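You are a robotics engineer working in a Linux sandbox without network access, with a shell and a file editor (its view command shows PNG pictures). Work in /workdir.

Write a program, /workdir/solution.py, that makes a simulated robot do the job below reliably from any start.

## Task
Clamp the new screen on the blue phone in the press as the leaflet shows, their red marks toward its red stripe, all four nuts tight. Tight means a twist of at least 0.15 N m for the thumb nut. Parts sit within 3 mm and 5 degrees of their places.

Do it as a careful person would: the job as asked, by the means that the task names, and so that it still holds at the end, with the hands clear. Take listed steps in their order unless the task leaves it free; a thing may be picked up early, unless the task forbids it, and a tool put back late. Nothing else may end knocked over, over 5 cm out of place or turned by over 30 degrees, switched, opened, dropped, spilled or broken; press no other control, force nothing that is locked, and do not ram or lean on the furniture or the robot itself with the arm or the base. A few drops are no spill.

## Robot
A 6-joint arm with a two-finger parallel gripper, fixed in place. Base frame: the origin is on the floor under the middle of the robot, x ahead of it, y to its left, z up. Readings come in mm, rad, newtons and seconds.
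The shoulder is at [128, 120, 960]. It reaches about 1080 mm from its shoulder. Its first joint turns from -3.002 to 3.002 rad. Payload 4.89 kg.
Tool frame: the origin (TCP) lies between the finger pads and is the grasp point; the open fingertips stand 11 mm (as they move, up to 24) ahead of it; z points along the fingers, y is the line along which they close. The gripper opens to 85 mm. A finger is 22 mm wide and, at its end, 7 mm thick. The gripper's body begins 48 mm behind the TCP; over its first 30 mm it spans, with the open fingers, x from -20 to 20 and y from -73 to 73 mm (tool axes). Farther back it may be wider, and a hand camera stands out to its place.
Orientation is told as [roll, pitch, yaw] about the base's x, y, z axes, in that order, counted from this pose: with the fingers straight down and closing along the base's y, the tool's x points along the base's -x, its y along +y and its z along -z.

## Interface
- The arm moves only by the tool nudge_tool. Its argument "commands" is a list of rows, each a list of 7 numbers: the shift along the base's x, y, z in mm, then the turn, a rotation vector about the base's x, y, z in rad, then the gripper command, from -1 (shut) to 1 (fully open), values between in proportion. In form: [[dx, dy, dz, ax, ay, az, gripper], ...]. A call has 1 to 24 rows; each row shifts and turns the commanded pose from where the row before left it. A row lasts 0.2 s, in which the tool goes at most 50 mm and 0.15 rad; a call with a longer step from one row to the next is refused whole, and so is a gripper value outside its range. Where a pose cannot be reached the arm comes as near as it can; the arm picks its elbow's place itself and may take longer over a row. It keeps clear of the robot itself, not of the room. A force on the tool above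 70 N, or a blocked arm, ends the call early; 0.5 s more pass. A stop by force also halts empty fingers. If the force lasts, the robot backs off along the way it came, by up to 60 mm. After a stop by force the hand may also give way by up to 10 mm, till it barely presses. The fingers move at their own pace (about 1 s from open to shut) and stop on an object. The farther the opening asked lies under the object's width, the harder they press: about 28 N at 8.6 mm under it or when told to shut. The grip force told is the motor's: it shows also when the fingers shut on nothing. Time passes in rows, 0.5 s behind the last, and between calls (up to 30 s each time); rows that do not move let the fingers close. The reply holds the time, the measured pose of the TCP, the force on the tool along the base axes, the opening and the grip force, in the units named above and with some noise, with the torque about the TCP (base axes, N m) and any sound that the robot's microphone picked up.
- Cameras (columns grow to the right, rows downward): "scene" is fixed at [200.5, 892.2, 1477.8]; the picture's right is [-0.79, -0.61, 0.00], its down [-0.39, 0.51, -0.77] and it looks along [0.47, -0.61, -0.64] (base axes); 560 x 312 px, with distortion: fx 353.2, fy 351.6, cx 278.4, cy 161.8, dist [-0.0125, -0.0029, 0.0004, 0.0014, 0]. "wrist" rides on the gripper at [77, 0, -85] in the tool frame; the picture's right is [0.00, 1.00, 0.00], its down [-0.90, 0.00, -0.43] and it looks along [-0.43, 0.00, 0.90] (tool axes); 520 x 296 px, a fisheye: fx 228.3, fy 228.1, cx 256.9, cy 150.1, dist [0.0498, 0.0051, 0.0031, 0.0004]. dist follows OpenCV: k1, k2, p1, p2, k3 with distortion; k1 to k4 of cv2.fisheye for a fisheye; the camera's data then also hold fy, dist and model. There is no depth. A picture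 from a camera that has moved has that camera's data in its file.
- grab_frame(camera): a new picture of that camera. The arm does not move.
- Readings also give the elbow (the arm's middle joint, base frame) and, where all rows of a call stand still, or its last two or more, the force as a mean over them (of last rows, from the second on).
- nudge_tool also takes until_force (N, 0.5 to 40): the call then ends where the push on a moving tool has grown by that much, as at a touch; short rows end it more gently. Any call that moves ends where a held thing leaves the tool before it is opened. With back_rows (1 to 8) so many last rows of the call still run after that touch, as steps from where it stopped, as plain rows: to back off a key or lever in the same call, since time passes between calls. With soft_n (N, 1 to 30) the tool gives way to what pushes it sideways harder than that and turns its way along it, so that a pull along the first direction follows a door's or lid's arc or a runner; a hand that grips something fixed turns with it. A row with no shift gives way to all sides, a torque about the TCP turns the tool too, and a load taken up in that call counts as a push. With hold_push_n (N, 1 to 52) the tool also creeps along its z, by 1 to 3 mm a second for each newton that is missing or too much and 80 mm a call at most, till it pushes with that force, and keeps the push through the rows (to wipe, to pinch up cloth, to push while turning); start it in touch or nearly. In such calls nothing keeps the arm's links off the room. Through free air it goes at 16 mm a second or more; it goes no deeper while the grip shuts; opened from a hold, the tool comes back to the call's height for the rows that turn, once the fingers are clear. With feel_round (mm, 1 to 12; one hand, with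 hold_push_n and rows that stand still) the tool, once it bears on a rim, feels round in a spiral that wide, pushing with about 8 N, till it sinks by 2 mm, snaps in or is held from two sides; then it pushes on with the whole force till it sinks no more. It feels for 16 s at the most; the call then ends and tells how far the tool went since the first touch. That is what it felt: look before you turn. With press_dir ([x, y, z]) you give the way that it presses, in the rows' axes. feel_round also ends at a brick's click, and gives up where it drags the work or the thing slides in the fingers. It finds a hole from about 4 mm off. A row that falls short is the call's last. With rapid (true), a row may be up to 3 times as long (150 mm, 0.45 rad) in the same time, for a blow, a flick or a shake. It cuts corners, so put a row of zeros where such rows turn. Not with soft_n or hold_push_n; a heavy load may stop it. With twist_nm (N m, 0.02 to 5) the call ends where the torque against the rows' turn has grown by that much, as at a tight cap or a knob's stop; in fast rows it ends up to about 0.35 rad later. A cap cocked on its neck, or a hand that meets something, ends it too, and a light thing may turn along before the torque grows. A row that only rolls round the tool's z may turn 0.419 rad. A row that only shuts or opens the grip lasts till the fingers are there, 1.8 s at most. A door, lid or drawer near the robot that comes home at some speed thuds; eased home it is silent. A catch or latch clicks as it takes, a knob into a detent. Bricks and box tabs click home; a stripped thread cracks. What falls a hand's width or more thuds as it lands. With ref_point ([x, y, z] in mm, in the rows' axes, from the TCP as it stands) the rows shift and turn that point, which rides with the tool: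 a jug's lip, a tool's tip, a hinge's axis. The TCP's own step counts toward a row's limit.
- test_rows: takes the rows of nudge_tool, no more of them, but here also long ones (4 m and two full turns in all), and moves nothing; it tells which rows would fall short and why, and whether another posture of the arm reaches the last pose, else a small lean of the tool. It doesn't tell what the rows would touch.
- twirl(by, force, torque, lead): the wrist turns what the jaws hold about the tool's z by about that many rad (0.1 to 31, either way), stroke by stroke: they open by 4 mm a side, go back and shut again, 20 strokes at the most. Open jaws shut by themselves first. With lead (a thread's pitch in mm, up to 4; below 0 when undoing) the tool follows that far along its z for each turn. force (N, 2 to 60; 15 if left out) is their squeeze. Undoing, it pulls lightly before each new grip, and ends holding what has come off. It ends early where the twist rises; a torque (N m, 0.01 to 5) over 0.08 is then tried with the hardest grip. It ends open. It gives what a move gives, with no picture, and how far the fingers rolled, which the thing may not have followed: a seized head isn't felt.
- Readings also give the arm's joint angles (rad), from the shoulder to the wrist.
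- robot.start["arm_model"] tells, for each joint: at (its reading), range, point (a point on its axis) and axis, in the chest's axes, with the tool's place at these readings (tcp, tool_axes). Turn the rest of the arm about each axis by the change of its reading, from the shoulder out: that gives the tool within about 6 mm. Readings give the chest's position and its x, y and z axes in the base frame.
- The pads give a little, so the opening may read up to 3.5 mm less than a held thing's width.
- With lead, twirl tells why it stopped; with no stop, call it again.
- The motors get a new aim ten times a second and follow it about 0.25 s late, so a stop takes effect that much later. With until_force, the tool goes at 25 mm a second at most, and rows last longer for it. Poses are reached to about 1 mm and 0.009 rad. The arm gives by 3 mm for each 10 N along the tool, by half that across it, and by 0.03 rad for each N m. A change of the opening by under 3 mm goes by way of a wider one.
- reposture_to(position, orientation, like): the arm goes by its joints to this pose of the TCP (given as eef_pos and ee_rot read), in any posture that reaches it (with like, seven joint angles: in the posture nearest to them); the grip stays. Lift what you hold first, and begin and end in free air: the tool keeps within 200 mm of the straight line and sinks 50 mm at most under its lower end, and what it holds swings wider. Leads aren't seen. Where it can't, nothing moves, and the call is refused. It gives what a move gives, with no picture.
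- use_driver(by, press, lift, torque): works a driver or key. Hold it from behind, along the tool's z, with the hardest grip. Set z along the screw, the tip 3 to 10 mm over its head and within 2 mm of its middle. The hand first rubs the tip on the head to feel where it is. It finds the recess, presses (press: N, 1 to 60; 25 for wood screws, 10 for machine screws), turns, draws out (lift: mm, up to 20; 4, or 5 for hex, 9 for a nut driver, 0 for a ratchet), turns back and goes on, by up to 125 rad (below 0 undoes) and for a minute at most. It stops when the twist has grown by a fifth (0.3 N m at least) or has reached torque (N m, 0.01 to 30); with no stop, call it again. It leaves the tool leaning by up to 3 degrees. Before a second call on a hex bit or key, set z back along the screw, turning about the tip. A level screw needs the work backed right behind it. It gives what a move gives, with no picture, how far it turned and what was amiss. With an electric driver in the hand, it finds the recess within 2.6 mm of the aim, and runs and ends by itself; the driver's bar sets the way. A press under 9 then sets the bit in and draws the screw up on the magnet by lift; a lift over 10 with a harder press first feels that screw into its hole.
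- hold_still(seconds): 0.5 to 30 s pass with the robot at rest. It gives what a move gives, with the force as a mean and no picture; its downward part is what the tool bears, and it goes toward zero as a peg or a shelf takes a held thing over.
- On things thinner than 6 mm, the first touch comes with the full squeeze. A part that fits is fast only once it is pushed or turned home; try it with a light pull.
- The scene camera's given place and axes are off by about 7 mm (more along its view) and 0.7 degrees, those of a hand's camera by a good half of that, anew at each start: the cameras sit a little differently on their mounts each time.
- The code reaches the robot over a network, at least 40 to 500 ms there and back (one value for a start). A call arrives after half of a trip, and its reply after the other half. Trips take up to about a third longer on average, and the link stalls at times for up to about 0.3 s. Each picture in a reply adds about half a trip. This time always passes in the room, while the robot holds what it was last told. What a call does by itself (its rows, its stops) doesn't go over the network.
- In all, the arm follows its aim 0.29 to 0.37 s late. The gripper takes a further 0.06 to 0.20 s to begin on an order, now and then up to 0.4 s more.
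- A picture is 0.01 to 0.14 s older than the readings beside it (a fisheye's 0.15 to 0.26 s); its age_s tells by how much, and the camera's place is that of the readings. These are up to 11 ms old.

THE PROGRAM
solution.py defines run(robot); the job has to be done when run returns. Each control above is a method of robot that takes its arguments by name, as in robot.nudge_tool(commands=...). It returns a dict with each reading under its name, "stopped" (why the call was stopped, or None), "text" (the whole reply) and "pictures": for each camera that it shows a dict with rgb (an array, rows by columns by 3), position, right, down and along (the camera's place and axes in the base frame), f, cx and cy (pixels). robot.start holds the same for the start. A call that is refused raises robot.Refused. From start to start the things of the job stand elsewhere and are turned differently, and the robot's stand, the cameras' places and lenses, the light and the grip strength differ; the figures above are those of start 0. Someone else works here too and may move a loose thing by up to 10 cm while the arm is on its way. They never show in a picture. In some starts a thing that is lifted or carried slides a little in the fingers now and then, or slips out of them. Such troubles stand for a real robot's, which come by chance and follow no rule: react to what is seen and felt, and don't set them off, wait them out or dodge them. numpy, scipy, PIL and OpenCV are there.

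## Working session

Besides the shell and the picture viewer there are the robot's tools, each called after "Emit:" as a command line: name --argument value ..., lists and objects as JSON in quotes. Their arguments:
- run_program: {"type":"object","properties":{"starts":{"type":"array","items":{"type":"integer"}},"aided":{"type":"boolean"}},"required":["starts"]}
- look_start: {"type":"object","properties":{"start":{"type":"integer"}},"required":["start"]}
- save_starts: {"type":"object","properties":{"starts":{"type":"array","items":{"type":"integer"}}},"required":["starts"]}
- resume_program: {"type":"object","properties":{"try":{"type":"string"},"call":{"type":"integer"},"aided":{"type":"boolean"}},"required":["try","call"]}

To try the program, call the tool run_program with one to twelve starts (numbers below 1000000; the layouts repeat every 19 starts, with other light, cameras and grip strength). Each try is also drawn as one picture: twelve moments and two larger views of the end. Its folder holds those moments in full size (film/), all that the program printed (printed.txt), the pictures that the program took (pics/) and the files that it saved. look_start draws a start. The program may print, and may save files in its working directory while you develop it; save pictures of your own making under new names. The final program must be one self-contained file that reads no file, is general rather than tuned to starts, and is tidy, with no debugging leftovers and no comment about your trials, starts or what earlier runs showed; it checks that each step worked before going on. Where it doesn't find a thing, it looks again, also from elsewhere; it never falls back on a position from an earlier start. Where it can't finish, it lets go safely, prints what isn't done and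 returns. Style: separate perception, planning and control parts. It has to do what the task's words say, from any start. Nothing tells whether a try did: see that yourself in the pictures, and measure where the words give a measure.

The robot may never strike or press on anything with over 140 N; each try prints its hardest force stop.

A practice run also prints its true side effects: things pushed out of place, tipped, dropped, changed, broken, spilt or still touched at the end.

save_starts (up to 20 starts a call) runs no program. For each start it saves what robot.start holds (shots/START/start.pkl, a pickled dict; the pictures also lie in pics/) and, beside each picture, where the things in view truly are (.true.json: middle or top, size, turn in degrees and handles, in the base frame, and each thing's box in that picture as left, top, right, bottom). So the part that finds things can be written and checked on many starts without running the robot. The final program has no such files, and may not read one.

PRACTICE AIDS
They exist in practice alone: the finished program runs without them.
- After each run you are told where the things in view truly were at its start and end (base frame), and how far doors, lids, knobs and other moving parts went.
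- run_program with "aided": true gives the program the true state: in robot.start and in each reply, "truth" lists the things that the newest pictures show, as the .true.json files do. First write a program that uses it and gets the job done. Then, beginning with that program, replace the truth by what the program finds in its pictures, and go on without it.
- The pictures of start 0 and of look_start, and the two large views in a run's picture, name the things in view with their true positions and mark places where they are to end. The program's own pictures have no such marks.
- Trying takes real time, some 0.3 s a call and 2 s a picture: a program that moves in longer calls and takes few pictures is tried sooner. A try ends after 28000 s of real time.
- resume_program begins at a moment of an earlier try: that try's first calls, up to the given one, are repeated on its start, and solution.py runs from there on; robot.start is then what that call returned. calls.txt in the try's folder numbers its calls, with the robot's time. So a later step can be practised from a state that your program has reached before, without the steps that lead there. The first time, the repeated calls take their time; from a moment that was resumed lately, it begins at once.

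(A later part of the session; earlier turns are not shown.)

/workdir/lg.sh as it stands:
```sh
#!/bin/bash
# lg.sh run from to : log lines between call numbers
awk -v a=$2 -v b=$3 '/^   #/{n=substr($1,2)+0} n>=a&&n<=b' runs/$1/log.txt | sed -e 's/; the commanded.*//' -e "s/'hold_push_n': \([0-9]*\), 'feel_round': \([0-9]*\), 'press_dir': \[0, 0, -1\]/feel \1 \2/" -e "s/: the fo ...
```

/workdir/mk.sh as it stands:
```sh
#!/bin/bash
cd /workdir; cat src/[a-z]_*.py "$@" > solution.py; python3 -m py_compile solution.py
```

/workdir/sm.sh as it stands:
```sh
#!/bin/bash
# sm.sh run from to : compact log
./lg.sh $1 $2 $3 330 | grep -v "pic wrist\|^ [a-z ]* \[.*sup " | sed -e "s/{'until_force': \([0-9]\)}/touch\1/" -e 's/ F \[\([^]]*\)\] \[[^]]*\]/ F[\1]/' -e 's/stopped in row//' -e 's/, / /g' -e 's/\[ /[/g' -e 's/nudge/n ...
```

Emit:
run_program --starts '[97,98,99,100,101,102,103,104,105,106,107,108]' --aided true

```text
start 97: the program ran to its end; ended at 2178 s after 1132 calls; force stops 0; side effects: none; picture: runs/021_start97/film.png
truly, at the start (base frame, mm): blue phone middle [674.0, 482.0, 756.0], turned -85.0 degrees; new screen middle [666.0, 574.0, 753.0], turned -85.0 degrees; yellow rubber pad middle [828.0, 497.0, 754.0], turned -85.0 degrees; pressure plate middle [819.0, 588.0, 756.0], turned -85.0 degrees; clamp bar middle [841.0, 172.0, 744.0], turned -88.0 degrees; clamp bar middle [885.0, 179.0, 744.0], turned -88.0 degrees; corner stop middle [631.0, 204.0, 749.0], turned 60.0 degrees; nylon washer middle [772.0, 235.0, 754.0], turned -90.0 degrees; corner stop middle [635.0, 383.0, 749.0], turned -174.0 degrees; nylon washer middle [772.0, 189.0, 754.0], turned -90.0 degrees; corner stop middle [655.0, 99.0, 749.0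], turned -138.0 degrees; nylon washer middle [772.0, 143.0, 754.0], turned -90.0 degrees; corner stop middle [945.0, 90.0, 749.0], turned 21.0 degrees; thumb nut middle [619.0, 281.0, 748.0], turned 73.0 degrees; thumb nut middle [689.0, 275.0, 748.0], turned -109.0 degrees; thumb nut middle [603.0, 101.0, 748.0], turned 152.0 degrees
truly, at the end (base frame, mm): blue phone middle [769.0, 355.0, 756.0], turned -90.0 degrees; pressure plate middle [767.0, 356.0, 771.0], turned -90.0 degrees; clamp bar middle [738.0, 356.0, 780.0], turned -90.0 degrees; clamp bar middle [798.0, 355.0, 780.0], turned -90.0 degrees; corner stop middle [835.0, 324.0, 761.0], turned 89.0 degrees; nylon washer middle [738.0, 307.0, 786.0], turned -90.0 degrees; corner stop middle [835.0, 386.0, 761.0], turned 180.0 degrees; nylon washer middle [798.0, 403.0, 786.0], turned -88.0 degrees; corner stop middle [701.0, 386.0, 761.0], turned -90.0 degrees; nylon washer middle [737.0, 403.0, 786.0], turned -89.0 degrees; corner stop middle [701.0, 325.0, 761.0], turned 0.0 degrees; thumb nut middle [798.0, 307.0, 799.0], turned -9.0 degrees; thumb nut middle [798.0, 403.0, 799.0], turned 123.0 degrees; thumb nut middle [738.0, 403.0, 799.0], turned 125.0 degrees; thumb nut middle [738.0, 307.0, 799.0], turned -86.0 degrees; press parts mat middle [747.0, 535.0, 746.0], turned -85.0 degrees
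#107 DROP corner stop
#109 the corner stop isn't in the fingers
#167 DROP corner stop
#169 the corner stop isn't in the fingers
#252 DROP corner stop
#254 the corner stop isn't in the fingers
#321 a stray corner stop has been set down
#705 DROP thumb nut
#707 the thumb nut isn't in the fingers
#783 the thumb nut isn't in the fingers
#840 DROP thumb nut
#842 the thumb nut isn't in the fingers
#903 a stray thumb nut has been set down
#970 a stray thumb nut has been set down
#1127 Not done: tightening a thumb nut, tightening a thumb nut, tightening a

start 98: the program ran to its end; ended at 3280 s after 1308 calls; force stops 0; side effects: none; picture: runs/021_start98/film.png
truly, at the start (base frame, mm): blue phone middle [616.0, 503.0, 756.0], turned -92.0 degrees; new screen middle [619.0, 595.0, 753.0], turned -92.0 degrees; yellow rubber pad middle [770.0, 498.0, 754.0], turned -92.0 degrees; pressure plate middle [773.0, 590.0, 756.0], turned -92.0 degrees; clamp bar middle [772.0, 166.0, 744.0], turned -86.0 degrees; clamp bar middle [832.0, 202.0, 744.0], turned -88.0 degrees; corner stop middle [565.0, 351.0, 749.0], turned 162.0 degrees; nylon washer middle [723.0, 246.0, 754.0], turned -90.0 degrees; corner stop middle [608.0, 161.0, 749.0], turned -43.0 degrees; nylon washer middle [723.0, 200.0, 754.0], turned -90.0 degrees; corner stop middle [568.0, 267.0, 749.0], turned -106.0 degrees; nylon washer middle [723.0, 154.0, 754.0], turned -90.0 degrees; corner stop middle [560.0, 88.0, 749.0], turned 80.0 degrees; nylon washer middle [723.0, 108.0, 754.0], turned -90.0 degrees; thumb nut middle [641.0, 88.0, 748.0], turned -102.0 degrees; thumb nut middle [641.0, 218.0, 748.0], turned -127.0 degrees
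truly, at the end (base frame, mm): blue phone middle [718.0, 354.0, 756.0], turned -90.0 degrees; new screen middle [719.0, 355.0, 761.0], turned -90.0 degrees; yellow rubber pad middle [718.0, 354.0, 765.0], turned -90.0 degrees; pressure plate middle [718.0, 354.0, 771.0], turned -90.0 degrees; clamp bar middle [688.0, 356.0, 780.0], turned -90.0 degrees; clamp bar middle [579.0, 249.0, 744.0], turned -90.0 degrees; corner stop middle [651.0, 386.0, 761.0], turned -90.0 degrees; nylon washer middle [721.0, 246.0, 754.0], turned -90.0 degrees; corner stop middle [652.0, 324.0, 761.0], turned -2.0 degrees; nylon washer middle [721.0, 200.0, 754.0], turned -90.0 degrees; corner stop middle [785.0, 385.0, 761.0], turned -179.0 degrees; nylon washer middle [721.0, 154.0, 754.0], turned -90.0 degrees; corner stop middle [785.0, 324.0, 762.0], turned 90.0 degrees; nylon washer middle [722.0, 108.0, 754.0], turned -89.0 degrees; thumb nut middle [641.0, 88.0, 748.0], turned -102.0 degrees; thumb nut middle [641.0, 218.0, 748.0], turned -127.0 degrees
#71 DROP corner stop
#73 the corner stop isn't in the fingers
#133 DROP corner stop
#135 the corner stop isn't in the fingers
#405 the clamp bar isn't in the fingers
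#491 DROP clamp bar
#493 the clamp bar isn't in the fingers
#554 no clamp bar can be taken
#615 no clamp bar can be taken
#676 no clamp bar can be taken
#737 no clamp bar can be taken
#798 no clamp bar can be taken
#859 no clamp bar can be taken
#920 no clamp bar can be taken
#981 no clamp bar can be taken
#1042 no clamp bar can be taken
#1103 no clamp bar can be taken
#1164 no clamp bar can be taken
#1225 no clamp bar can be taken
#1303 a stray clamp bar has been set down
#1303 Stopped: a clamp bar couldn't be mounted
#1305 Not done: mounting a clamp bar, mounting a washer, mounting a washer,

start 99: the program ran to its end; ended at 3707 s after 1529 calls; force stops 0; side effects: none; picture: runs/021_start99/film.png
truly, at the start (base frame, mm): blue phone middle [676.0, 399.0, 756.0], turned -91.0 degrees; new screen middle [678.0, 491.0, 753.0], turned -91.0 degrees; yellow rubber pad middle [830.0, 396.0, 754.0], turned -91.0 degrees; pressure plate middle [831.0, 488.0, 756.0], turned -91.0 degrees; clamp bar middle [863.0, 118.0, 744.0], turned -117.0 degrees; clamp bar middle [924.0, -2.0, 744.0], turned -25.0 degrees; corner stop middle [716.0, 15.0, 749.0], turned -15.0 degrees; nylon washer middle [783.0, 161.0, 754.0], turned -96.0 degrees; corner stop middle [642.0, 254.0, 749.0], turned -137.0 degrees; nylon washer middle [778.0, 115.0, 754.0], turned -96.0 degrees; corner stop middle [648.0, 32.0, 749.0], turned -96.0 degrees; nylon washer middle [773.0, 70.0, 754.0], turned -96.0 degrees; corner stop middle [633.0, 138.0, 749.0], turned -155.0 degrees; nylon washer middle [768.0, 24.0, 754.0], turned -96.0 degrees; thumb nut middle [701.0, 143.0, 748.0], turned 164.0 degrees; thumb nut middle [710.0, 87.0, 748.0], turned -3.0 degrees
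truly, at the end (base frame, mm): blue phone middle [768.0, 254.0, 756.0], turned -90.0 degrees; new screen middle [768.0, 255.0, 761.0], turned -90.0 degrees; yellow rubber pad middle [768.0, 254.0, 765.0], turned -90.0 degrees; pressure plate middle [767.0, 254.0, 771.0], turned -90.0 degrees; clamp bar middle [738.0, 255.0, 780.0], turned 90.0 degrees; clamp bar middle [799.0, 255.0, 780.0], turned -90.0 degrees; corner stop middle [701.0, 224.0, 762.0], turned -1.0 degrees; nylon washer middle [738.0, 206.0, 786.0], turned -124.0 degrees; corner stop middle [701.0, 285.0, 761.0], turned -91.0 degrees; nylon washer middle [798.0, 303.0, 786.0], turned -97.0 degrees; corner stop middle [835.0, 285.0, 761.0], turned -179.0 degrees; corner stop middle [835.0, 224.0, 761.0], turned 91.0 degrees; thumb nut middle [798.0, 207.0, 799.0], turned 124.0 degrees; thumb nut middle [798.0, 303.0, 800.0], turned -71.0 degrees; thumb nut middle [738.0, 303.0, 799.0], turned 154.0 degrees; thumb nut middle [738.0, 207.0, 799.0], turned 123.0 degrees
#100 DROP corner stop
#102 the corner stop isn't in the fingers
#164 DROP corner stop
#166 the corner stop isn't in the fingers
#232 a stray corner stop has been set down
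#299 a stray corner stop has been set down
#541 DROP clamp bar
#543 the clamp bar isn't in the fingers
#604 DROP clamp bar
#606 the clamp bar isn't in the fingers
#688 DROP clamp bar
#690 the clamp bar isn't in the fingers
#835 no washer can be taken
#883 no washer can be taken
#935 the washer isn't where it was
#1048 no washer can be taken
#1140 a stray washer has been set down
#1226 DROP thumb nut
#1228 the thumb nut isn't in the fingers
#1292 a stray thumb nut has been set down
#1358 a stray thumb nut has been set down
#1523 Not done: tightening a thumb nut, tightening a thumb nut, tightening a

start 100: the program ran to its end; ended at 2258 s after 1012 calls; force stops 0; side effects: none; picture: runs/021_start100/film.png
truly, at the start (base frame, mm): blue phone middle [579.0, 562.0, 756.0], turned -90.0 degrees; new screen middle [579.0, 654.0, 753.0], turned -90.0 degrees; yellow rubber pad middle [733.0, 564.0, 754.0], turned -90.0 degrees; pressure plate middle [733.0, 656.0, 756.0], turned -90.0 degrees; clamp bar middle [737.0, 284.0, 744.0], turned -84.0 degrees; clamp bar middle [782.0, 285.0, 744.0], turned -91.0 degrees; corner stop middle [873.0, 192.0, 749.0], turned 2.0 degrees; nylon washer middle [678.0, 327.0, 754.0], turned -93.0 degrees; corner stop middle [516.0, 194.0, 749.0], turned 172.0 degrees; nylon washer middle [676.0, 281.0, 754.0], turned -93.0 degrees; corner stop middle [544.0, 478.0, 749.0], turned -163.0 degrees; nylon washer middle [673.0, 235.0, 754.0], turned -93.0 degrees; corner stop middle [534.0, 312.0, 749.0], turned -15.0 degrees; nylon washer middle [671.0, 189.0, 754.0], turned -93.0 degrees; thumb nut middle [608.0, 322.0, 748.0], turned -109.0 degrees; thumb nut middle [552.0, 389.0, 748.0], turned 175.0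 degrees
truly, at the end (base frame, mm): blue phone middle [669.0, 455.0, 756.0], turned -90.0 degrees; new screen middle [668.0, 454.0, 761.0], turned -90.0 degrees; yellow rubber pad middle [668.0, 455.0, 765.0], turned -90.0 degrees; pressure plate middle [668.0, 455.0, 771.0], turned -90.0 degrees; clamp bar middle [638.0, 455.0, 780.0], turned -90.0 degrees; clamp bar middle [697.0, 455.0, 780.0], turned 90.0 degrees; corner stop middle [601.0, 485.0, 761.0], turned -89.0 degrees; nylon washer middle [638.0, 408.0, 786.0], turned -90.0 degrees; corner stop middle [735.0, 424.0, 761.0], turned 90.0 degrees; nylon washer middle [698.0, 503.0, 786.0], turned -95.0 degrees; corner stop middle [735.0, 485.0, 761.0], turned -179.0 degrees; corner stop middle [601.0, 424.0, 761.0], turned -1.0 degrees; thumb nut middle [698.0, 407.0, 799.0], turned -147.0 degrees; thumb nut middle [638.0, 503.0, 799.0], turned 108.0 degrees; thumb nut middle [638.0, 407.0, 799.0], turned 154.0 degrees; thumb nut middle [698.0, 503.0, 799.0], turned -147.0 degrees
#65 the corner stop isn't where it was
#264 DROP new screen
#266 the new screen isn't in the fingers
#324 DROP new screen
#327 the new screen isn't in the fingers
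#410 DROP rubber pad
#412 the rubber pad isn't in the fingers
#469 the fingers came down on something
#554 DROP pressure plate
#556 the pressure plate isn't in the fingers
#615 DROP pressure plate
#617 the pressure plate isn't in the fingers
#681 a stray pressure plate has been set down
#1007 Not done: tightening a thumb nut, tightening a thumb nut, tightening a

start 101: the program ran to its end; ended at 2412 s after 1003 calls; force stops 0; side effects: none; picture: runs/021_start101/film.png
truly, at the start (base frame, mm): blue phone middle [685.0, 544.0, 756.0], turned -90.0 degrees; new screen middle [685.0, 636.0, 753.0], turned -90.0 degrees; yellow rubber pad middle [839.0, 544.0, 754.0], turned -90.0 degrees; pressure plate middle [839.0, 636.0, 756.0], turned -90.0 degrees; clamp bar middle [838.0, 204.0, 744.0], turned -91.0 degrees; clamp bar middle [882.0, 235.0, 744.0], turned -91.0 degrees; corner stop middle [624.0, 293.0, 749.0], turned 92.0 degrees; nylon washer middle [762.0, 292.0, 754.0], turned -87.0 degrees; corner stop middle [612.0, 199.0, 749.0], turned -84.0 degrees; nylon washer middle [765.0, 246.0, 754.0], turned -87.0 degrees; corner stop middle [624.0, 355.0, 749.0], turned 0.0 degrees; nylon washer middle [767.0, 200.0, 754.0], turned -87.0 degrees; corner stop middle [694.0, 156.0, 749.0], turned -176.0 degrees; nylon washer middle [770.0, 154.0, 754.0], turned -87.0 degrees; thumb nut middle [593.0, 463.0, 748.0], turned -170.0 degrees; thumb nut middle [875.0, 325.0, 748.0], turned -127.0 degrees
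truly, at the end (base frame, mm): blue phone middle [729.0, 481.0, 761.0], turned -90.0 degrees; new screen middle [685.0, 638.0, 753.0], turned -90.0 degrees; yellow rubber pad middle [839.0, 546.0, 754.0], turned -90.0 degrees; pressure plate middle [840.0, 638.0, 756.0], turned -90.0 degrees; clamp bar middle [838.0, 204.0, 744.0], turned -91.0 degrees; clamp bar middle [882.0, 235.0, 744.0], turned -91.0 degrees; corner stop middle [835.0, 375.0, 761.0], turned 90.0 degrees; nylon washer middle [762.0, 292.0, 754.0], turned -87.0 degrees; corner stop middle [702.0, 435.0, 761.0], turned -90.0 degrees; nylon washer middle [765.0, 246.0, 754.0], turned -87.0 degrees; corner stop middle [702.0, 375.0, 761.0], turned 0.0 degrees; nylon washer middle [767.0, 200.0, 754.0], turned -87.0 degrees; corner stop middle [835.0, 435.0, 761.0], turned -179.0 degrees; nylon washer middle [770.0, 154.0, 754.0], turned -87.0 degrees; thumb nut middle [593.0, 463.0, 748.0], turned -170.0 degrees; thumb nut middle [875.0, 325.0, 748.0], turned -127.0 degrees
#182 DROP blue phone
#184 the blue phone isn't in the fingers
#247 a stray blue phone has been set down
#311 the blue phone isn't in the fingers
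#364 the blue phone isn't where it was
#416 the blue phone isn't where it was
#467 the blue phone isn't where it was
#519 the blue phone isn't where it was
#578 the blue phone isn't in the fingers
#634 the blue phone isn't where it was
#686 the blue phone isn't where it was
#738 the blue phone isn't where it was
#790 the blue phone isn't where it was
#842 the blue phone isn't where it was
#895 stopped in row 4: the force on the tool changed by as much as was aske
#950 stopped in row 4: the force on the tool changed by as much as was aske
#1000 Stopped: a blue phone couldn't be mounted
#1002 Not done: mounting a blue phone, mounting a new screen, mounting a rub

start 102: the program ran to its end; ended at 2305 s after 1235 calls; force stops 0; side effects: none; picture: runs/021_start102/film.png
truly, at the start (base frame, mm): blue phone middle [574.0, 419.0, 756.0], turned -84.0 degrees; new screen middle [565.0, 511.0, 753.0], turned -84.0 degrees; yellow rubber pad middle [728.0, 434.0, 754.0], turned -84.0 degrees; pressure plate middle [719.0, 526.0, 756.0], turned -84.0 degrees; clamp bar middle [726.0, 88.0, 744.0], turned -86.0 degrees; clamp bar middle [782.0, 135.0, 744.0], turned -91.0 degrees; corner stop middle [815.0, 38.0, 749.0], turned 133.0 degrees; nylon washer middle [673.0, 196.0, 754.0], turned -90.0 degrees; corner stop middle [725.0, 211.0, 749.0], turned -34.0 degrees; nylon washer middle [673.0, 150.0, 754.0], turned -90.0 degrees; corner stop middle [534.0, 66.0, 749.0], turned 20.0 degrees; nylon washer middle [673.0, 104.0, 754.0], turned -90.0 degrees; corner stop middle [576.0, 115.0, 749.0], turned -87.0 degrees; nylon washer middle [673.0, 58.0, 754.0], turned -90.0 degrees; thumb nut middle [626.0, 177.0, 748.0], turned -91.0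 degrees; thumb nut middle [583.0, 71.0, 748.0], turned 86.0 degrees
truly, at the end (base frame, mm): blue phone middle [668.0, 306.0, 756.0], turned -90.0 degrees; new screen middle [668.0, 306.0, 761.0], turned -90.0 degrees; yellow rubber pad middle [668.0, 305.0, 765.0], turned -90.0 degrees; pressure plate middle [669.0, 305.0, 771.0], turned -90.0 degrees; clamp bar middle [638.0, 304.0, 780.0], turned -90.0 degrees; clamp bar middle [698.0, 305.0, 780.0], turned 90.0 degrees; corner stop middle [735.0, 274.0, 761.0], turned 90.0 degrees; corner stop middle [601.0, 336.0, 761.0], turned -90.0 degrees; nylon washer middle [698.0, 354.0, 786.0], turned 77.0 degrees; corner stop middle [601.0, 274.0, 761.0], turned 0.0 degrees; corner stop middle [735.0, 336.0, 761.0], turned 180.0 degrees; nylon washer middle [638.0, 257.0, 786.0], turned -93.0 degrees; thumb nut middle [638.0, 353.0, 799.0], turned -132.0 degrees; thumb nut middle [698.0, 353.0, 799.0], turned 43.0 degrees; thumb nut middle [638.0, 257.0, 799.0], turned -73.0 degrees; thumb nut middle [698.0, 257.0, 800.0], turned -147.0 degrees
#203 DROP new screen
#205 the new screen isn't in the fingers
#269 a stray new screen has been set down
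#385 DROP pressure plate
#387 the pressure plate isn't in the fingers
#471 DROP clamp bar
#473 the clamp bar isn't in the fingers
#540 a stray clamp bar has been set down
#599 DROP clamp bar
#601 the clamp bar isn't in the fingers
#721 DROP washer
#723 the washer isn't in the fingers
#789 a stray washer has been set down
#849 DROP washer
#851 the washer isn't in the fingers
#910 the washer isn't in the fingers
#976 a stray washer has been set down
#1229 Not done: tightening a thumb nut, tightening a thumb nut, tightening a

start 103: the program ran to its end; ended at 2072 s after 1119 calls; force stops 0; side effects: none; picture: runs/021_start103/film.png
truly, at the start (base frame, mm): blue phone middle [735.0, 444.0, 756.0], turned -90.0 degrees; new screen middle [735.0, 536.0, 753.0], turned -90.0 degrees; yellow rubber pad middle [889.0, 444.0, 754.0], turned -90.0 degrees; pressure plate middle [889.0, 536.0, 756.0], turned -90.0 degrees; clamp bar middle [887.0, 136.0, 744.0], turned -96.0 degrees; clamp bar middle [932.0, 156.0, 744.0], turned -88.0 degrees; corner stop middle [729.0, 219.0, 749.0], turned 98.0 degrees; nylon washer middle [827.0, 216.0, 754.0], turned -100.0 degrees; corner stop middle [681.0, 30.0, 749.0], turned -164.0 degrees; nylon washer middle [818.0, 171.0, 754.0], turned -100.0 degrees; corner stop middle [680.0, 230.0, 749.0], turned 63.0 degrees; nylon washer middle [810.0, 126.0, 754.0], turned -100.0 degrees; corner stop middle [712.0, 105.0, 749.0], turned -47.0 degrees; nylon washer middle [802.0, 80.0, 754.0], turned -100.0 degrees; thumb nut middle [931.0, 358.0, 748.0], turned -165.0 degrees; thumb nut middle [681.0, 328.0, 748.0], turned -59.0 degrees
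truly, at the end (base frame, mm): blue phone middle [818.0, 305.0, 756.0], turned -90.0 degrees; new screen middle [817.0, 304.0, 761.0], turned -90.0 degrees; yellow rubber pad middle [817.0, 304.0, 765.0], turned -90.0 degrees; pressure plate middle [817.0, 304.0, 771.0], turned -90.0 degrees; clamp bar middle [788.0, 304.0, 780.0], turned 90.0 degrees; clamp bar middle [848.0, 304.0, 780.0], turned -90.0 degrees; corner stop middle [884.0, 336.0, 761.0], turned -180.0 degrees; corner stop middle [751.0, 335.0, 761.0], turned -92.0 degrees; nylon washer middle [848.0, 352.0, 786.0], turned -120.0 degrees; nylon washer middle [787.0, 257.0, 786.0], turned 159.0 degrees; corner stop middle [751.0, 274.0, 761.0], turned 0.0 degrees; thumb nut middle [848.0, 353.0, 799.0], turned 154.0 degrees; thumb nut middle [788.0, 257.0, 801.0], turned -130.0 degrees; thumb nut middle [788.0, 353.0, 799.0], turned 150.0 degrees; press parts mat middle [812.0, 490.0, 746.0], turned -90.0 degrees; washer mat middle [814.0, 148.0, 746.0], turned -100.0 degrees
#377 DROP washer
#379 the washer isn't in the fingers
#443 a stray washer has been set down
#505 DROP washer
#507 the washer isn't in the fingers
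#567 DROP washer
#569 the washer isn't in the fingers
#629 DROP washer
#631 the washer isn't in the fingers
#697 a stray washer has been set down
#856 DROP thumb nut
#858 the thumb nut isn't in the fingers
#904 DROP thumb nut
#906 the thumb nut isn't in the fingers
#964 DROP thumb nut
#966 the thumb nut isn't in the fingers
#1112 Not done: tightening a thumb nut, tightening a thumb nut, tightening a

start 104: the program ran to its end; ended at 2601 s after 1159 calls; force stops 0; side effects: none; picture: runs/021_start104/film.png
truly, at the start (base frame, mm): blue phone middle [659.0, 542.0, 756.0], turned -97.0 degrees; new screen middle [670.0, 634.0, 753.0], turned -97.0 degrees; yellow rubber pad middle [812.0, 524.0, 754.0], turned -97.0 degrees; pressure plate middle [823.0, 615.0, 756.0], turned -97.0 degrees; clamp bar middle [834.0, 257.0, 744.0], turned -86.0 degrees; clamp bar middle [882.0, 244.0, 744.0], turned -89.0 degrees; corner stop middle [693.0, 258.0, 749.0], turned 5.0 degrees; nylon washer middle [759.0, 272.0, 754.0], turned -83.0 degrees; corner stop middle [597.0, 198.0, 749.0], turned -69.0 degrees; nylon washer middle [765.0, 226.0, 754.0], turned -83.0 degrees; corner stop middle [854.0, 141.0, 749.0], turned 165.0 degrees; nylon washer middle [770.0, 181.0, 754.0], turned -83.0 degrees; corner stop middle [633.0, 252.0, 749.0], turned -149.0 degrees; nylon washer middle [775.0, 135.0, 754.0], turned -83.0 degrees; thumb nut middle [679.0, 120.0, 748.0], turned -116.0 degrees; thumb nut middle [677.0, 319.0, 748.0], turned 63.0 degrees
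truly, at the end (base frame, mm): blue phone middle [767.0, 406.0, 756.0], turned -90.0 degrees; yellow rubber pad middle [767.0, 405.0, 765.0], turned -90.0 degrees; pressure plate middle [768.0, 405.0, 771.0], turned -89.0 degrees; clamp bar middle [782.0, 328.0, 763.0], turned -79.0 degrees; clamp bar middle [798.0, 404.0, 780.0], turned 90.0 degrees; corner stop middle [701.0, 374.0, 762.0], turned 1.0 degrees; nylon washer middle [759.0, 272.0, 754.0], turned -83.0 degrees; corner stop middle [701.0, 436.0, 761.0], turned -91.0 degrees; nylon washer middle [765.0, 226.0, 754.0], turned -83.0 degrees; corner stop middle [835.0, 375.0, 761.0], turned 89.0 degrees; nylon washer middle [770.0, 181.0, 754.0], turned -83.0 degrees; corner stop middle [834.0, 436.0, 762.0], turned 178.0 degrees; nylon washer middle [775.0, 135.0, 754.0], turned -83.0 degrees; thumb nut middle [679.0, 120.0, 748.0], turned -116.0 degrees; thumb nut middle [677.0, 319.0, 748.0], turned 63.0 degrees; thumb nut middle [704.0, 172.0, 748.0], turned -64.0 degrees
#75 DROP corner stop
#77 stopped in row 1: the held thing left the tool; the commanded pose is 
#79 the corner stop isn't in the fingers
#171 DROP corner stop
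#173 the corner stop isn't in the fingers
#357 DROP clamp bar
#359 the clamp bar isn't in the fingers
#433 DROP clamp bar
#435 the clamp bar isn't in the fingers
#521 DROP clamp bar
#523 the clamp bar isn't in the fingers
#595 the clamp bar isn't where it was
#693 no clamp bar can be taken
#754 no clamp bar can be taken
#802 no clamp bar can be taken
#863 no clamp bar can be taken
#899 no clamp bar can be taken
#935 no clamp bar can be taken
#971 no clamp bar can be taken
#1007 no clamp bar can be taken
#1055 no clamp bar can be taken
#1116 no clamp bar can be taken
#1152 no clamp bar can be taken
#1152 Stopped: a clamp bar couldn't be mounted
#1154 Not done: mounting a clamp bar, mounting a washer, mounting a washer,

start 105: the program ran to its end; ended at 2067 s after 1135 calls; force stops 0; side effects: none; picture: runs/021_start105/film.png
truly, at the start (base frame, mm): blue phone middle [611.0, 451.0, 756.0], turned -91.0 degrees; new screen middle [612.0, 543.0, 753.0], turned -91.0 degrees; yellow rubber pad middle [765.0, 449.0, 754.0], turned -91.0 degrees; pressure plate middle [766.0, 541.0, 756.0], turned -91.0 degrees; clamp bar middle [779.0, 83.0, 744.0], turned -81.0 degrees; clamp bar middle [833.0, 128.0, 744.0], turned -83.0 degrees; corner stop middle [646.0, 179.0, 749.0], turned 155.0 degrees; nylon washer middle [709.0, 201.0, 754.0], turned -84.0 degrees; corner stop middle [579.0, 91.0, 749.0], turned -110.0 degrees; nylon washer middle [714.0, 155.0, 754.0], turned -84.0 degrees; corner stop middle [652.0, 49.0, 749.0], turned -94.0 degrees; nylon washer middle [719.0, 109.0, 754.0], turned -84.0 degrees; corner stop middle [776.0, 226.0, 749.0], turned 20.0 degrees; nylon washer middle [724.0, 63.0, 754.0], turned -84.0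 degrees; thumb nut middle [582.0, 329.0, 748.0], turned -30.0 degrees; thumb nut middle [641.0, 102.0, 748.0], turned 37.0 degrees
truly, at the end (base frame, mm): blue phone middle [718.0, 305.0, 756.0], turned -90.0 degrees; yellow rubber pad middle [718.0, 305.0, 765.0], turned -90.0 degrees; pressure plate middle [718.0, 306.0, 771.0], turned -90.0 degrees; clamp bar middle [687.0, 306.0, 780.0], turned -90.0 degrees; clamp bar middle [772.0, 242.0, 766.0], turned -88.0 degrees; corner stop middle [651.0, 274.0, 761.0], turned 0.0 degrees; nylon washer middle [710.0, 201.0, 754.0], turned -84.0 degrees; corner stop middle [651.0, 336.0, 761.0], turned -90.0 degrees; nylon washer middle [715.0, 155.0, 754.0], turned -84.0 degrees; corner stop middle [785.0, 336.0, 762.0], turned 179.0 degrees; nylon washer middle [719.0, 109.0, 754.0], turned -84.0 degrees; corner stop middle [785.0, 274.0, 761.0], turned 91.0 degrees; nylon washer middle [724.0, 63.0, 754.0], turned -84.0 degrees; thumb nut middle [582.0, 329.0, 748.0], turned -30.0 degrees; thumb nut middle [641.0, 102.0, 748.0], turned 37.0 degrees; thumb nut middle [591.0, 168.0, 748.0], turned -81.0 degrees
#73 DROP corner stop
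#75 the corner stop isn't in the fingers
#161 DROP corner stop
#163 the corner stop isn't in the fingers
#232 a stray corner stop has been set down
#301 a stray corner stop has been set down
#540 DROP clamp bar
#542 the clamp bar isn't in the fingers
#609 a stray clamp bar has been set down
#695 DROP clamp bar
#697 the clamp bar isn't in the fingers
#733 no clamp bar can be taken
#769 no clamp bar can be taken
#805 no clamp bar can be taken
#841 no clamp bar can be taken
#877 no clamp bar can be taken
#913 no clamp bar can be taken
#949 no clamp bar can be taken
#985 no clamp bar can be taken
#1021 no clamp bar can be taken
#1057 no clamp bar can be taken
#1093 no clamp bar can be taken
#1129 no clamp bar can be taken
#1129 Stopped: a clamp bar couldn't be mounted
#1131 Not done: mounting a clamp bar, mounting a washer, mounting a washer,

start 106: the program ran to its end; ended at 2110 s after 1219 calls; force stops 0; side effects: none; picture: runs/021_start106/film.png
truly, at the start (base frame, mm): blue phone middle [658.0, 454.0, 756.0], turned -89.0 degrees; new screen middle [656.0, 546.0, 753.0], turned -89.0 degrees; yellow rubber pad middle [812.0, 457.0, 754.0], turned -89.0 degrees; pressure plate middle [810.0, 549.0, 756.0], turned -89.0 degrees; clamp bar middle [827.0, 79.0, 744.0], turned -98.0 degrees; clamp bar middle [880.0, 125.0, 744.0], turned -94.0 degrees; corner stop middle [646.0, 257.0, 749.0], turned 28.0 degrees; nylon washer middle [767.0, 185.0, 754.0], turned -88.0 degrees; corner stop middle [687.0, 84.0, 749.0], turned -171.0 degrees; nylon washer middle [768.0, 139.0, 754.0], turned -88.0 degrees; corner stop middle [676.0, 139.0, 749.0], turned -120.0 degrees; nylon washer middle [769.0, 93.0, 754.0], turned -88.0 degrees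; corner stop middle [620.0, 105.0, 749.0], turned 143.0 degrees; nylon washer middle [771.0, 47.0, 754.0], turned -88.0 degrees; thumb nut middle [829.0, 192.0, 748.0], turned -103.0 degrees; thumb nut middle [626.0, 347.0, 748.0], turned -121.0 degrees
truly, at the end (base frame, mm): blue phone middle [768.0, 306.0, 756.0], turned -90.0 degrees; yellow rubber pad middle [768.0, 306.0, 765.0], turned -90.0 degrees; pressure plate middle [768.0, 306.0, 771.0], turned -90.0 degrees; clamp bar middle [738.0, 305.0, 780.0], turned 89.0 degrees; clamp bar middle [798.0, 305.0, 780.0], turned 90.0 degrees; corner stop middle [701.0, 274.0, 761.0], turned 0.0 degrees; nylon washer middle [738.0, 257.0, 786.0], turned -113.0 degrees; corner stop middle [834.0, 336.0, 761.0], turned 179.0 degrees; nylon washer middle [798.0, 354.0, 786.0], turned -126.0 degrees; corner stop middle [701.0, 336.0, 761.0], turned -89.0 degrees; corner stop middle [834.0, 275.0, 761.0], turned 90.0 degrees; thumb nut middle [738.0, 257.0, 799.0], turned -145.0 degrees; thumb nut middle [798.0, 353.0, 801.0], turned -120.0 degrees; thumb nut middle [738.0, 353.0, 799.0], turned -116.0 degrees; thumb nut middle [798.0, 257.0, 799.0], turned -119.0 degrees; press parts mat middle [734.0, 501.0, 746.0], turned -89.0 degrees
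#148 stopped in row 4: the force on the tool changed by as much as was aske
#380 DROP washer
#382 the washer isn't in the fingers
#447 a stray washer has been set down
#506 DROP washer
#508 the washer isn't in the fingers
#567 the washer isn't in the fingers
#672 DROP washer
#674 the washer isn't in the fingers
#739 a stray washer has been set down
#798 DROP washer
#800 the washer isn't in the fingers
#930 DROP thumb nut
#932 the thumb nut isn't in the fingers
#998 a stray thumb nut has been set down
#1057 DROP thumb nut
#1059 the thumb nut isn't in the fingers
#1118 DROP thumb nut
#1120 the thumb nut isn't in the fingers
#1212 Not done: tightening a thumb nut, tightening a thumb nut, tightening a

start 107: the program ran to its end; ended at 5558 s after 2145 calls; force stops 0; side effects: none; picture: runs/021_start107/film.png
truly, at the start (base frame, mm): blue phone middle [625.0, 436.0, 756.0], turned -88.0 degrees; new screen middle [622.0, 528.0, 753.0], turned -88.0 degrees; yellow rubber pad middle [779.0, 440.0, 754.0], turned -88.0 degrees; pressure plate middle [776.0, 532.0, 756.0], turned -88.0 degrees; clamp bar middle [777.0, 128.0, 744.0], turned -90.0 degrees; clamp bar middle [876.0, 40.0, 744.0], turned 173.0 degrees; corner stop middle [627.0, 164.0, 749.0], turned -70.0 degrees; nylon washer middle [714.0, 197.0, 754.0], turned -90.0 degrees; corner stop middle [560.0, 301.0, 749.0], turned 86.0 degrees; nylon washer middle [714.0, 151.0, 754.0], turned -90.0 degrees; corner stop middle [589.0, 230.0, 749.0], turned 20.0 degrees; nylon washer middle [715.0, 105.0, 754.0], turned -90.0 degrees; corner stop middle [560.0, 137.0, 749.0], turned 121.0 degrees; nylon washer middle [715.0, 59.0, 754.0], turned -90.0 degrees; thumb nut middle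 [654.0, 81.0, 748.0], turned -60.0 degrees; thumb nut middle [833.0, 341.0, 748.0], turned -59.0 degrees
truly, at the end (base frame, mm): blue phone middle [718.0, 305.0, 756.0], turned -90.0 degrees; yellow rubber pad middle [718.0, 305.0, 765.0], turned -90.0 degrees; pressure plate middle [717.0, 305.0, 771.0], turned -90.0 degrees; clamp bar middle [688.0, 305.0, 780.0], turned -90.0 degrees; clamp bar middle [748.0, 304.0, 780.0], turned 90.0 degrees; corner stop middle [651.0, 336.0, 761.0], turned -91.0 degrees; nylon washer middle [688.0, 257.0, 786.0], turned 97.0 degrees; corner stop middle [784.0, 274.0, 761.0], turned 92.0 degrees; nylon washer middle [652.0, 19.0, 746.0], turned -166.0 degrees; corner stop middle [651.0, 274.0, 761.0], turned 1.0 degrees; nylon washer middle [747.0, 353.0, 786.0], turned 67.0 degrees; corner stop middle [785.0, 336.0, 761.0], turned -180.0 degrees; nylon washer middle [717.0, 194.0, 742.0], turned -65.0 degrees; thumb nut middle [654.0, 81.0, 748.0], turned -60.0 degrees; thumb nut middle [833.0, 341.0, 748.0], turned -59.0 degrees; thumb nut middle [803.0, 227.0, 748.0], turned 21.0 degrees
#204 DROP new screen
#206 the new screen isn't in the fingers
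#272 a stray new screen has been set down
#381 DROP pressure plate
#383 the pressure plate isn't in the fingers
#485 DROP clamp bar
#487 the clamp bar isn't in the fingers
#553 a stray clamp bar has been set down
#634 DROP clamp bar
#636 the clamp bar isn't in the fingers
#703 a stray clamp bar has been set down
#784 DROP washer
#786 the washer isn't in the fingers
#852 a stray washer has been set down
#968 a stray washer has been set down
#1076 the washer isn't in the fingers
#1185 no washer can be taken
#1285 no washer can be taken
#1372 no washer can be taken
#1420 no washer can be taken
#1533 no washer can be taken
#1633 no washer can be taken
#1707 no washer can be taken
#1837 a stray washer has been set down
#1925 the washer isn't where it was
#1998 DROP washer
#2000 the washer isn't in the fingers
#2137 Stopped: a washer couldn't be mounted
#2139 Not done: mounting a washer, mounting a washer, mounting a thumb nut,

start 108: the program ran to its end; ended at 2091 s after 1158 calls; force stops 0; side effects: none; picture: runs/021_start108/film.png
truly, at the start (base frame, mm): blue phone middle [662.0, 428.0, 756.0], turned -86.0 degrees; new screen middle [656.0, 520.0, 753.0], turned -86.0 degrees; yellow rubber pad middle [816.0, 438.0, 754.0], turned -86.0 degrees; pressure plate middle [809.0, 530.0, 756.0], turned -86.0 degrees; clamp bar middle [828.0, 152.0, 744.0], turned -87.0 degrees; clamp bar middle [884.0, 151.0, 744.0], turned -88.0 degrees; corner stop middle [696.0, 197.0, 749.0], turned -103.0 degrees; nylon washer middle [776.0, 203.0, 754.0], turned -89.0 degrees; corner stop middle [713.0, 114.0, 749.0], turned -90.0 degrees; nylon washer middle [777.0, 157.0, 754.0], turned -89.0 degrees; corner stop middle [649.0, 271.0, 749.0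], turned -22.0 degrees; nylon washer middle [778.0, 111.0, 754.0], turned -89.0 degrees; corner stop middle [653.0, 97.0, 749.0], turned 12.0 degrees; nylon washer middle [778.0, 65.0, 754.0], turned -89.0 degrees; thumb nut middle [612.0, 197.0, 748.0], turned -107.0 degrees; thumb nut middle [944.0, 57.0, 748.0], turned 168.0 degrees
truly, at the end (base frame, mm): blue phone middle [768.0, 306.0, 756.0], turned -90.0 degrees; new screen middle [768.0, 305.0, 761.0], turned -90.0 degrees; yellow rubber pad middle [768.0, 306.0, 765.0], turned -90.0 degrees; pressure plate middle [768.0, 305.0, 771.0], turned -90.0 degrees; clamp bar middle [738.0, 306.0, 780.0], turned -90.0 degrees; clamp bar middle [798.0, 305.0, 780.0], turned -90.0 degrees; corner stop middle [834.0, 336.0, 761.0], turned 178.0 degrees; nylon washer middle [737.0, 257.0, 786.0], turned -23.0 degrees; corner stop middle [701.0, 336.0, 762.0], turned -90.0 degrees; nylon washer middle [798.0, 353.0, 786.0], turned -90.0 degrees; corner stop middle [701.0, 274.0, 761.0], turned 0.0 degrees; nylon washer middle [798.0, 257.0, 786.0], turned -90.0 degrees; corner stop middle [835.0, 274.0, 761.0], turned 90.0 degrees; nylon washer middle [738.0, 353.0, 786.0], turned -90.0 degrees; thumb nut middle [738.0, 257.0, 799.0], turned -147.0 degrees; thumb nut middle [738.0, 353.0, 799.0], turned 127.0 degrees
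#225 DROP new screen
#227 the new screen isn't in the fingers
#348 DROP pressure plate
#350 the pressure plate isn't in the fingers
#436 DROP clamp bar
#438 the clamp bar isn't in the fingers
#503 DROP clamp bar
#505 the clamp bar isn't in the fingers
#618 DROP washer
#620 the washer isn't in the fingers
#682 DROP washer
#692 the washer isn't in the fingers
#757 a stray washer has been set down
#990 no thumb nut can be taken
#1026 no thumb nut can be taken
#1078 the thumb nut isn't in the fingers
#1152 Not done: tightening a thumb nut, tightening a thumb nut, tightening a
```

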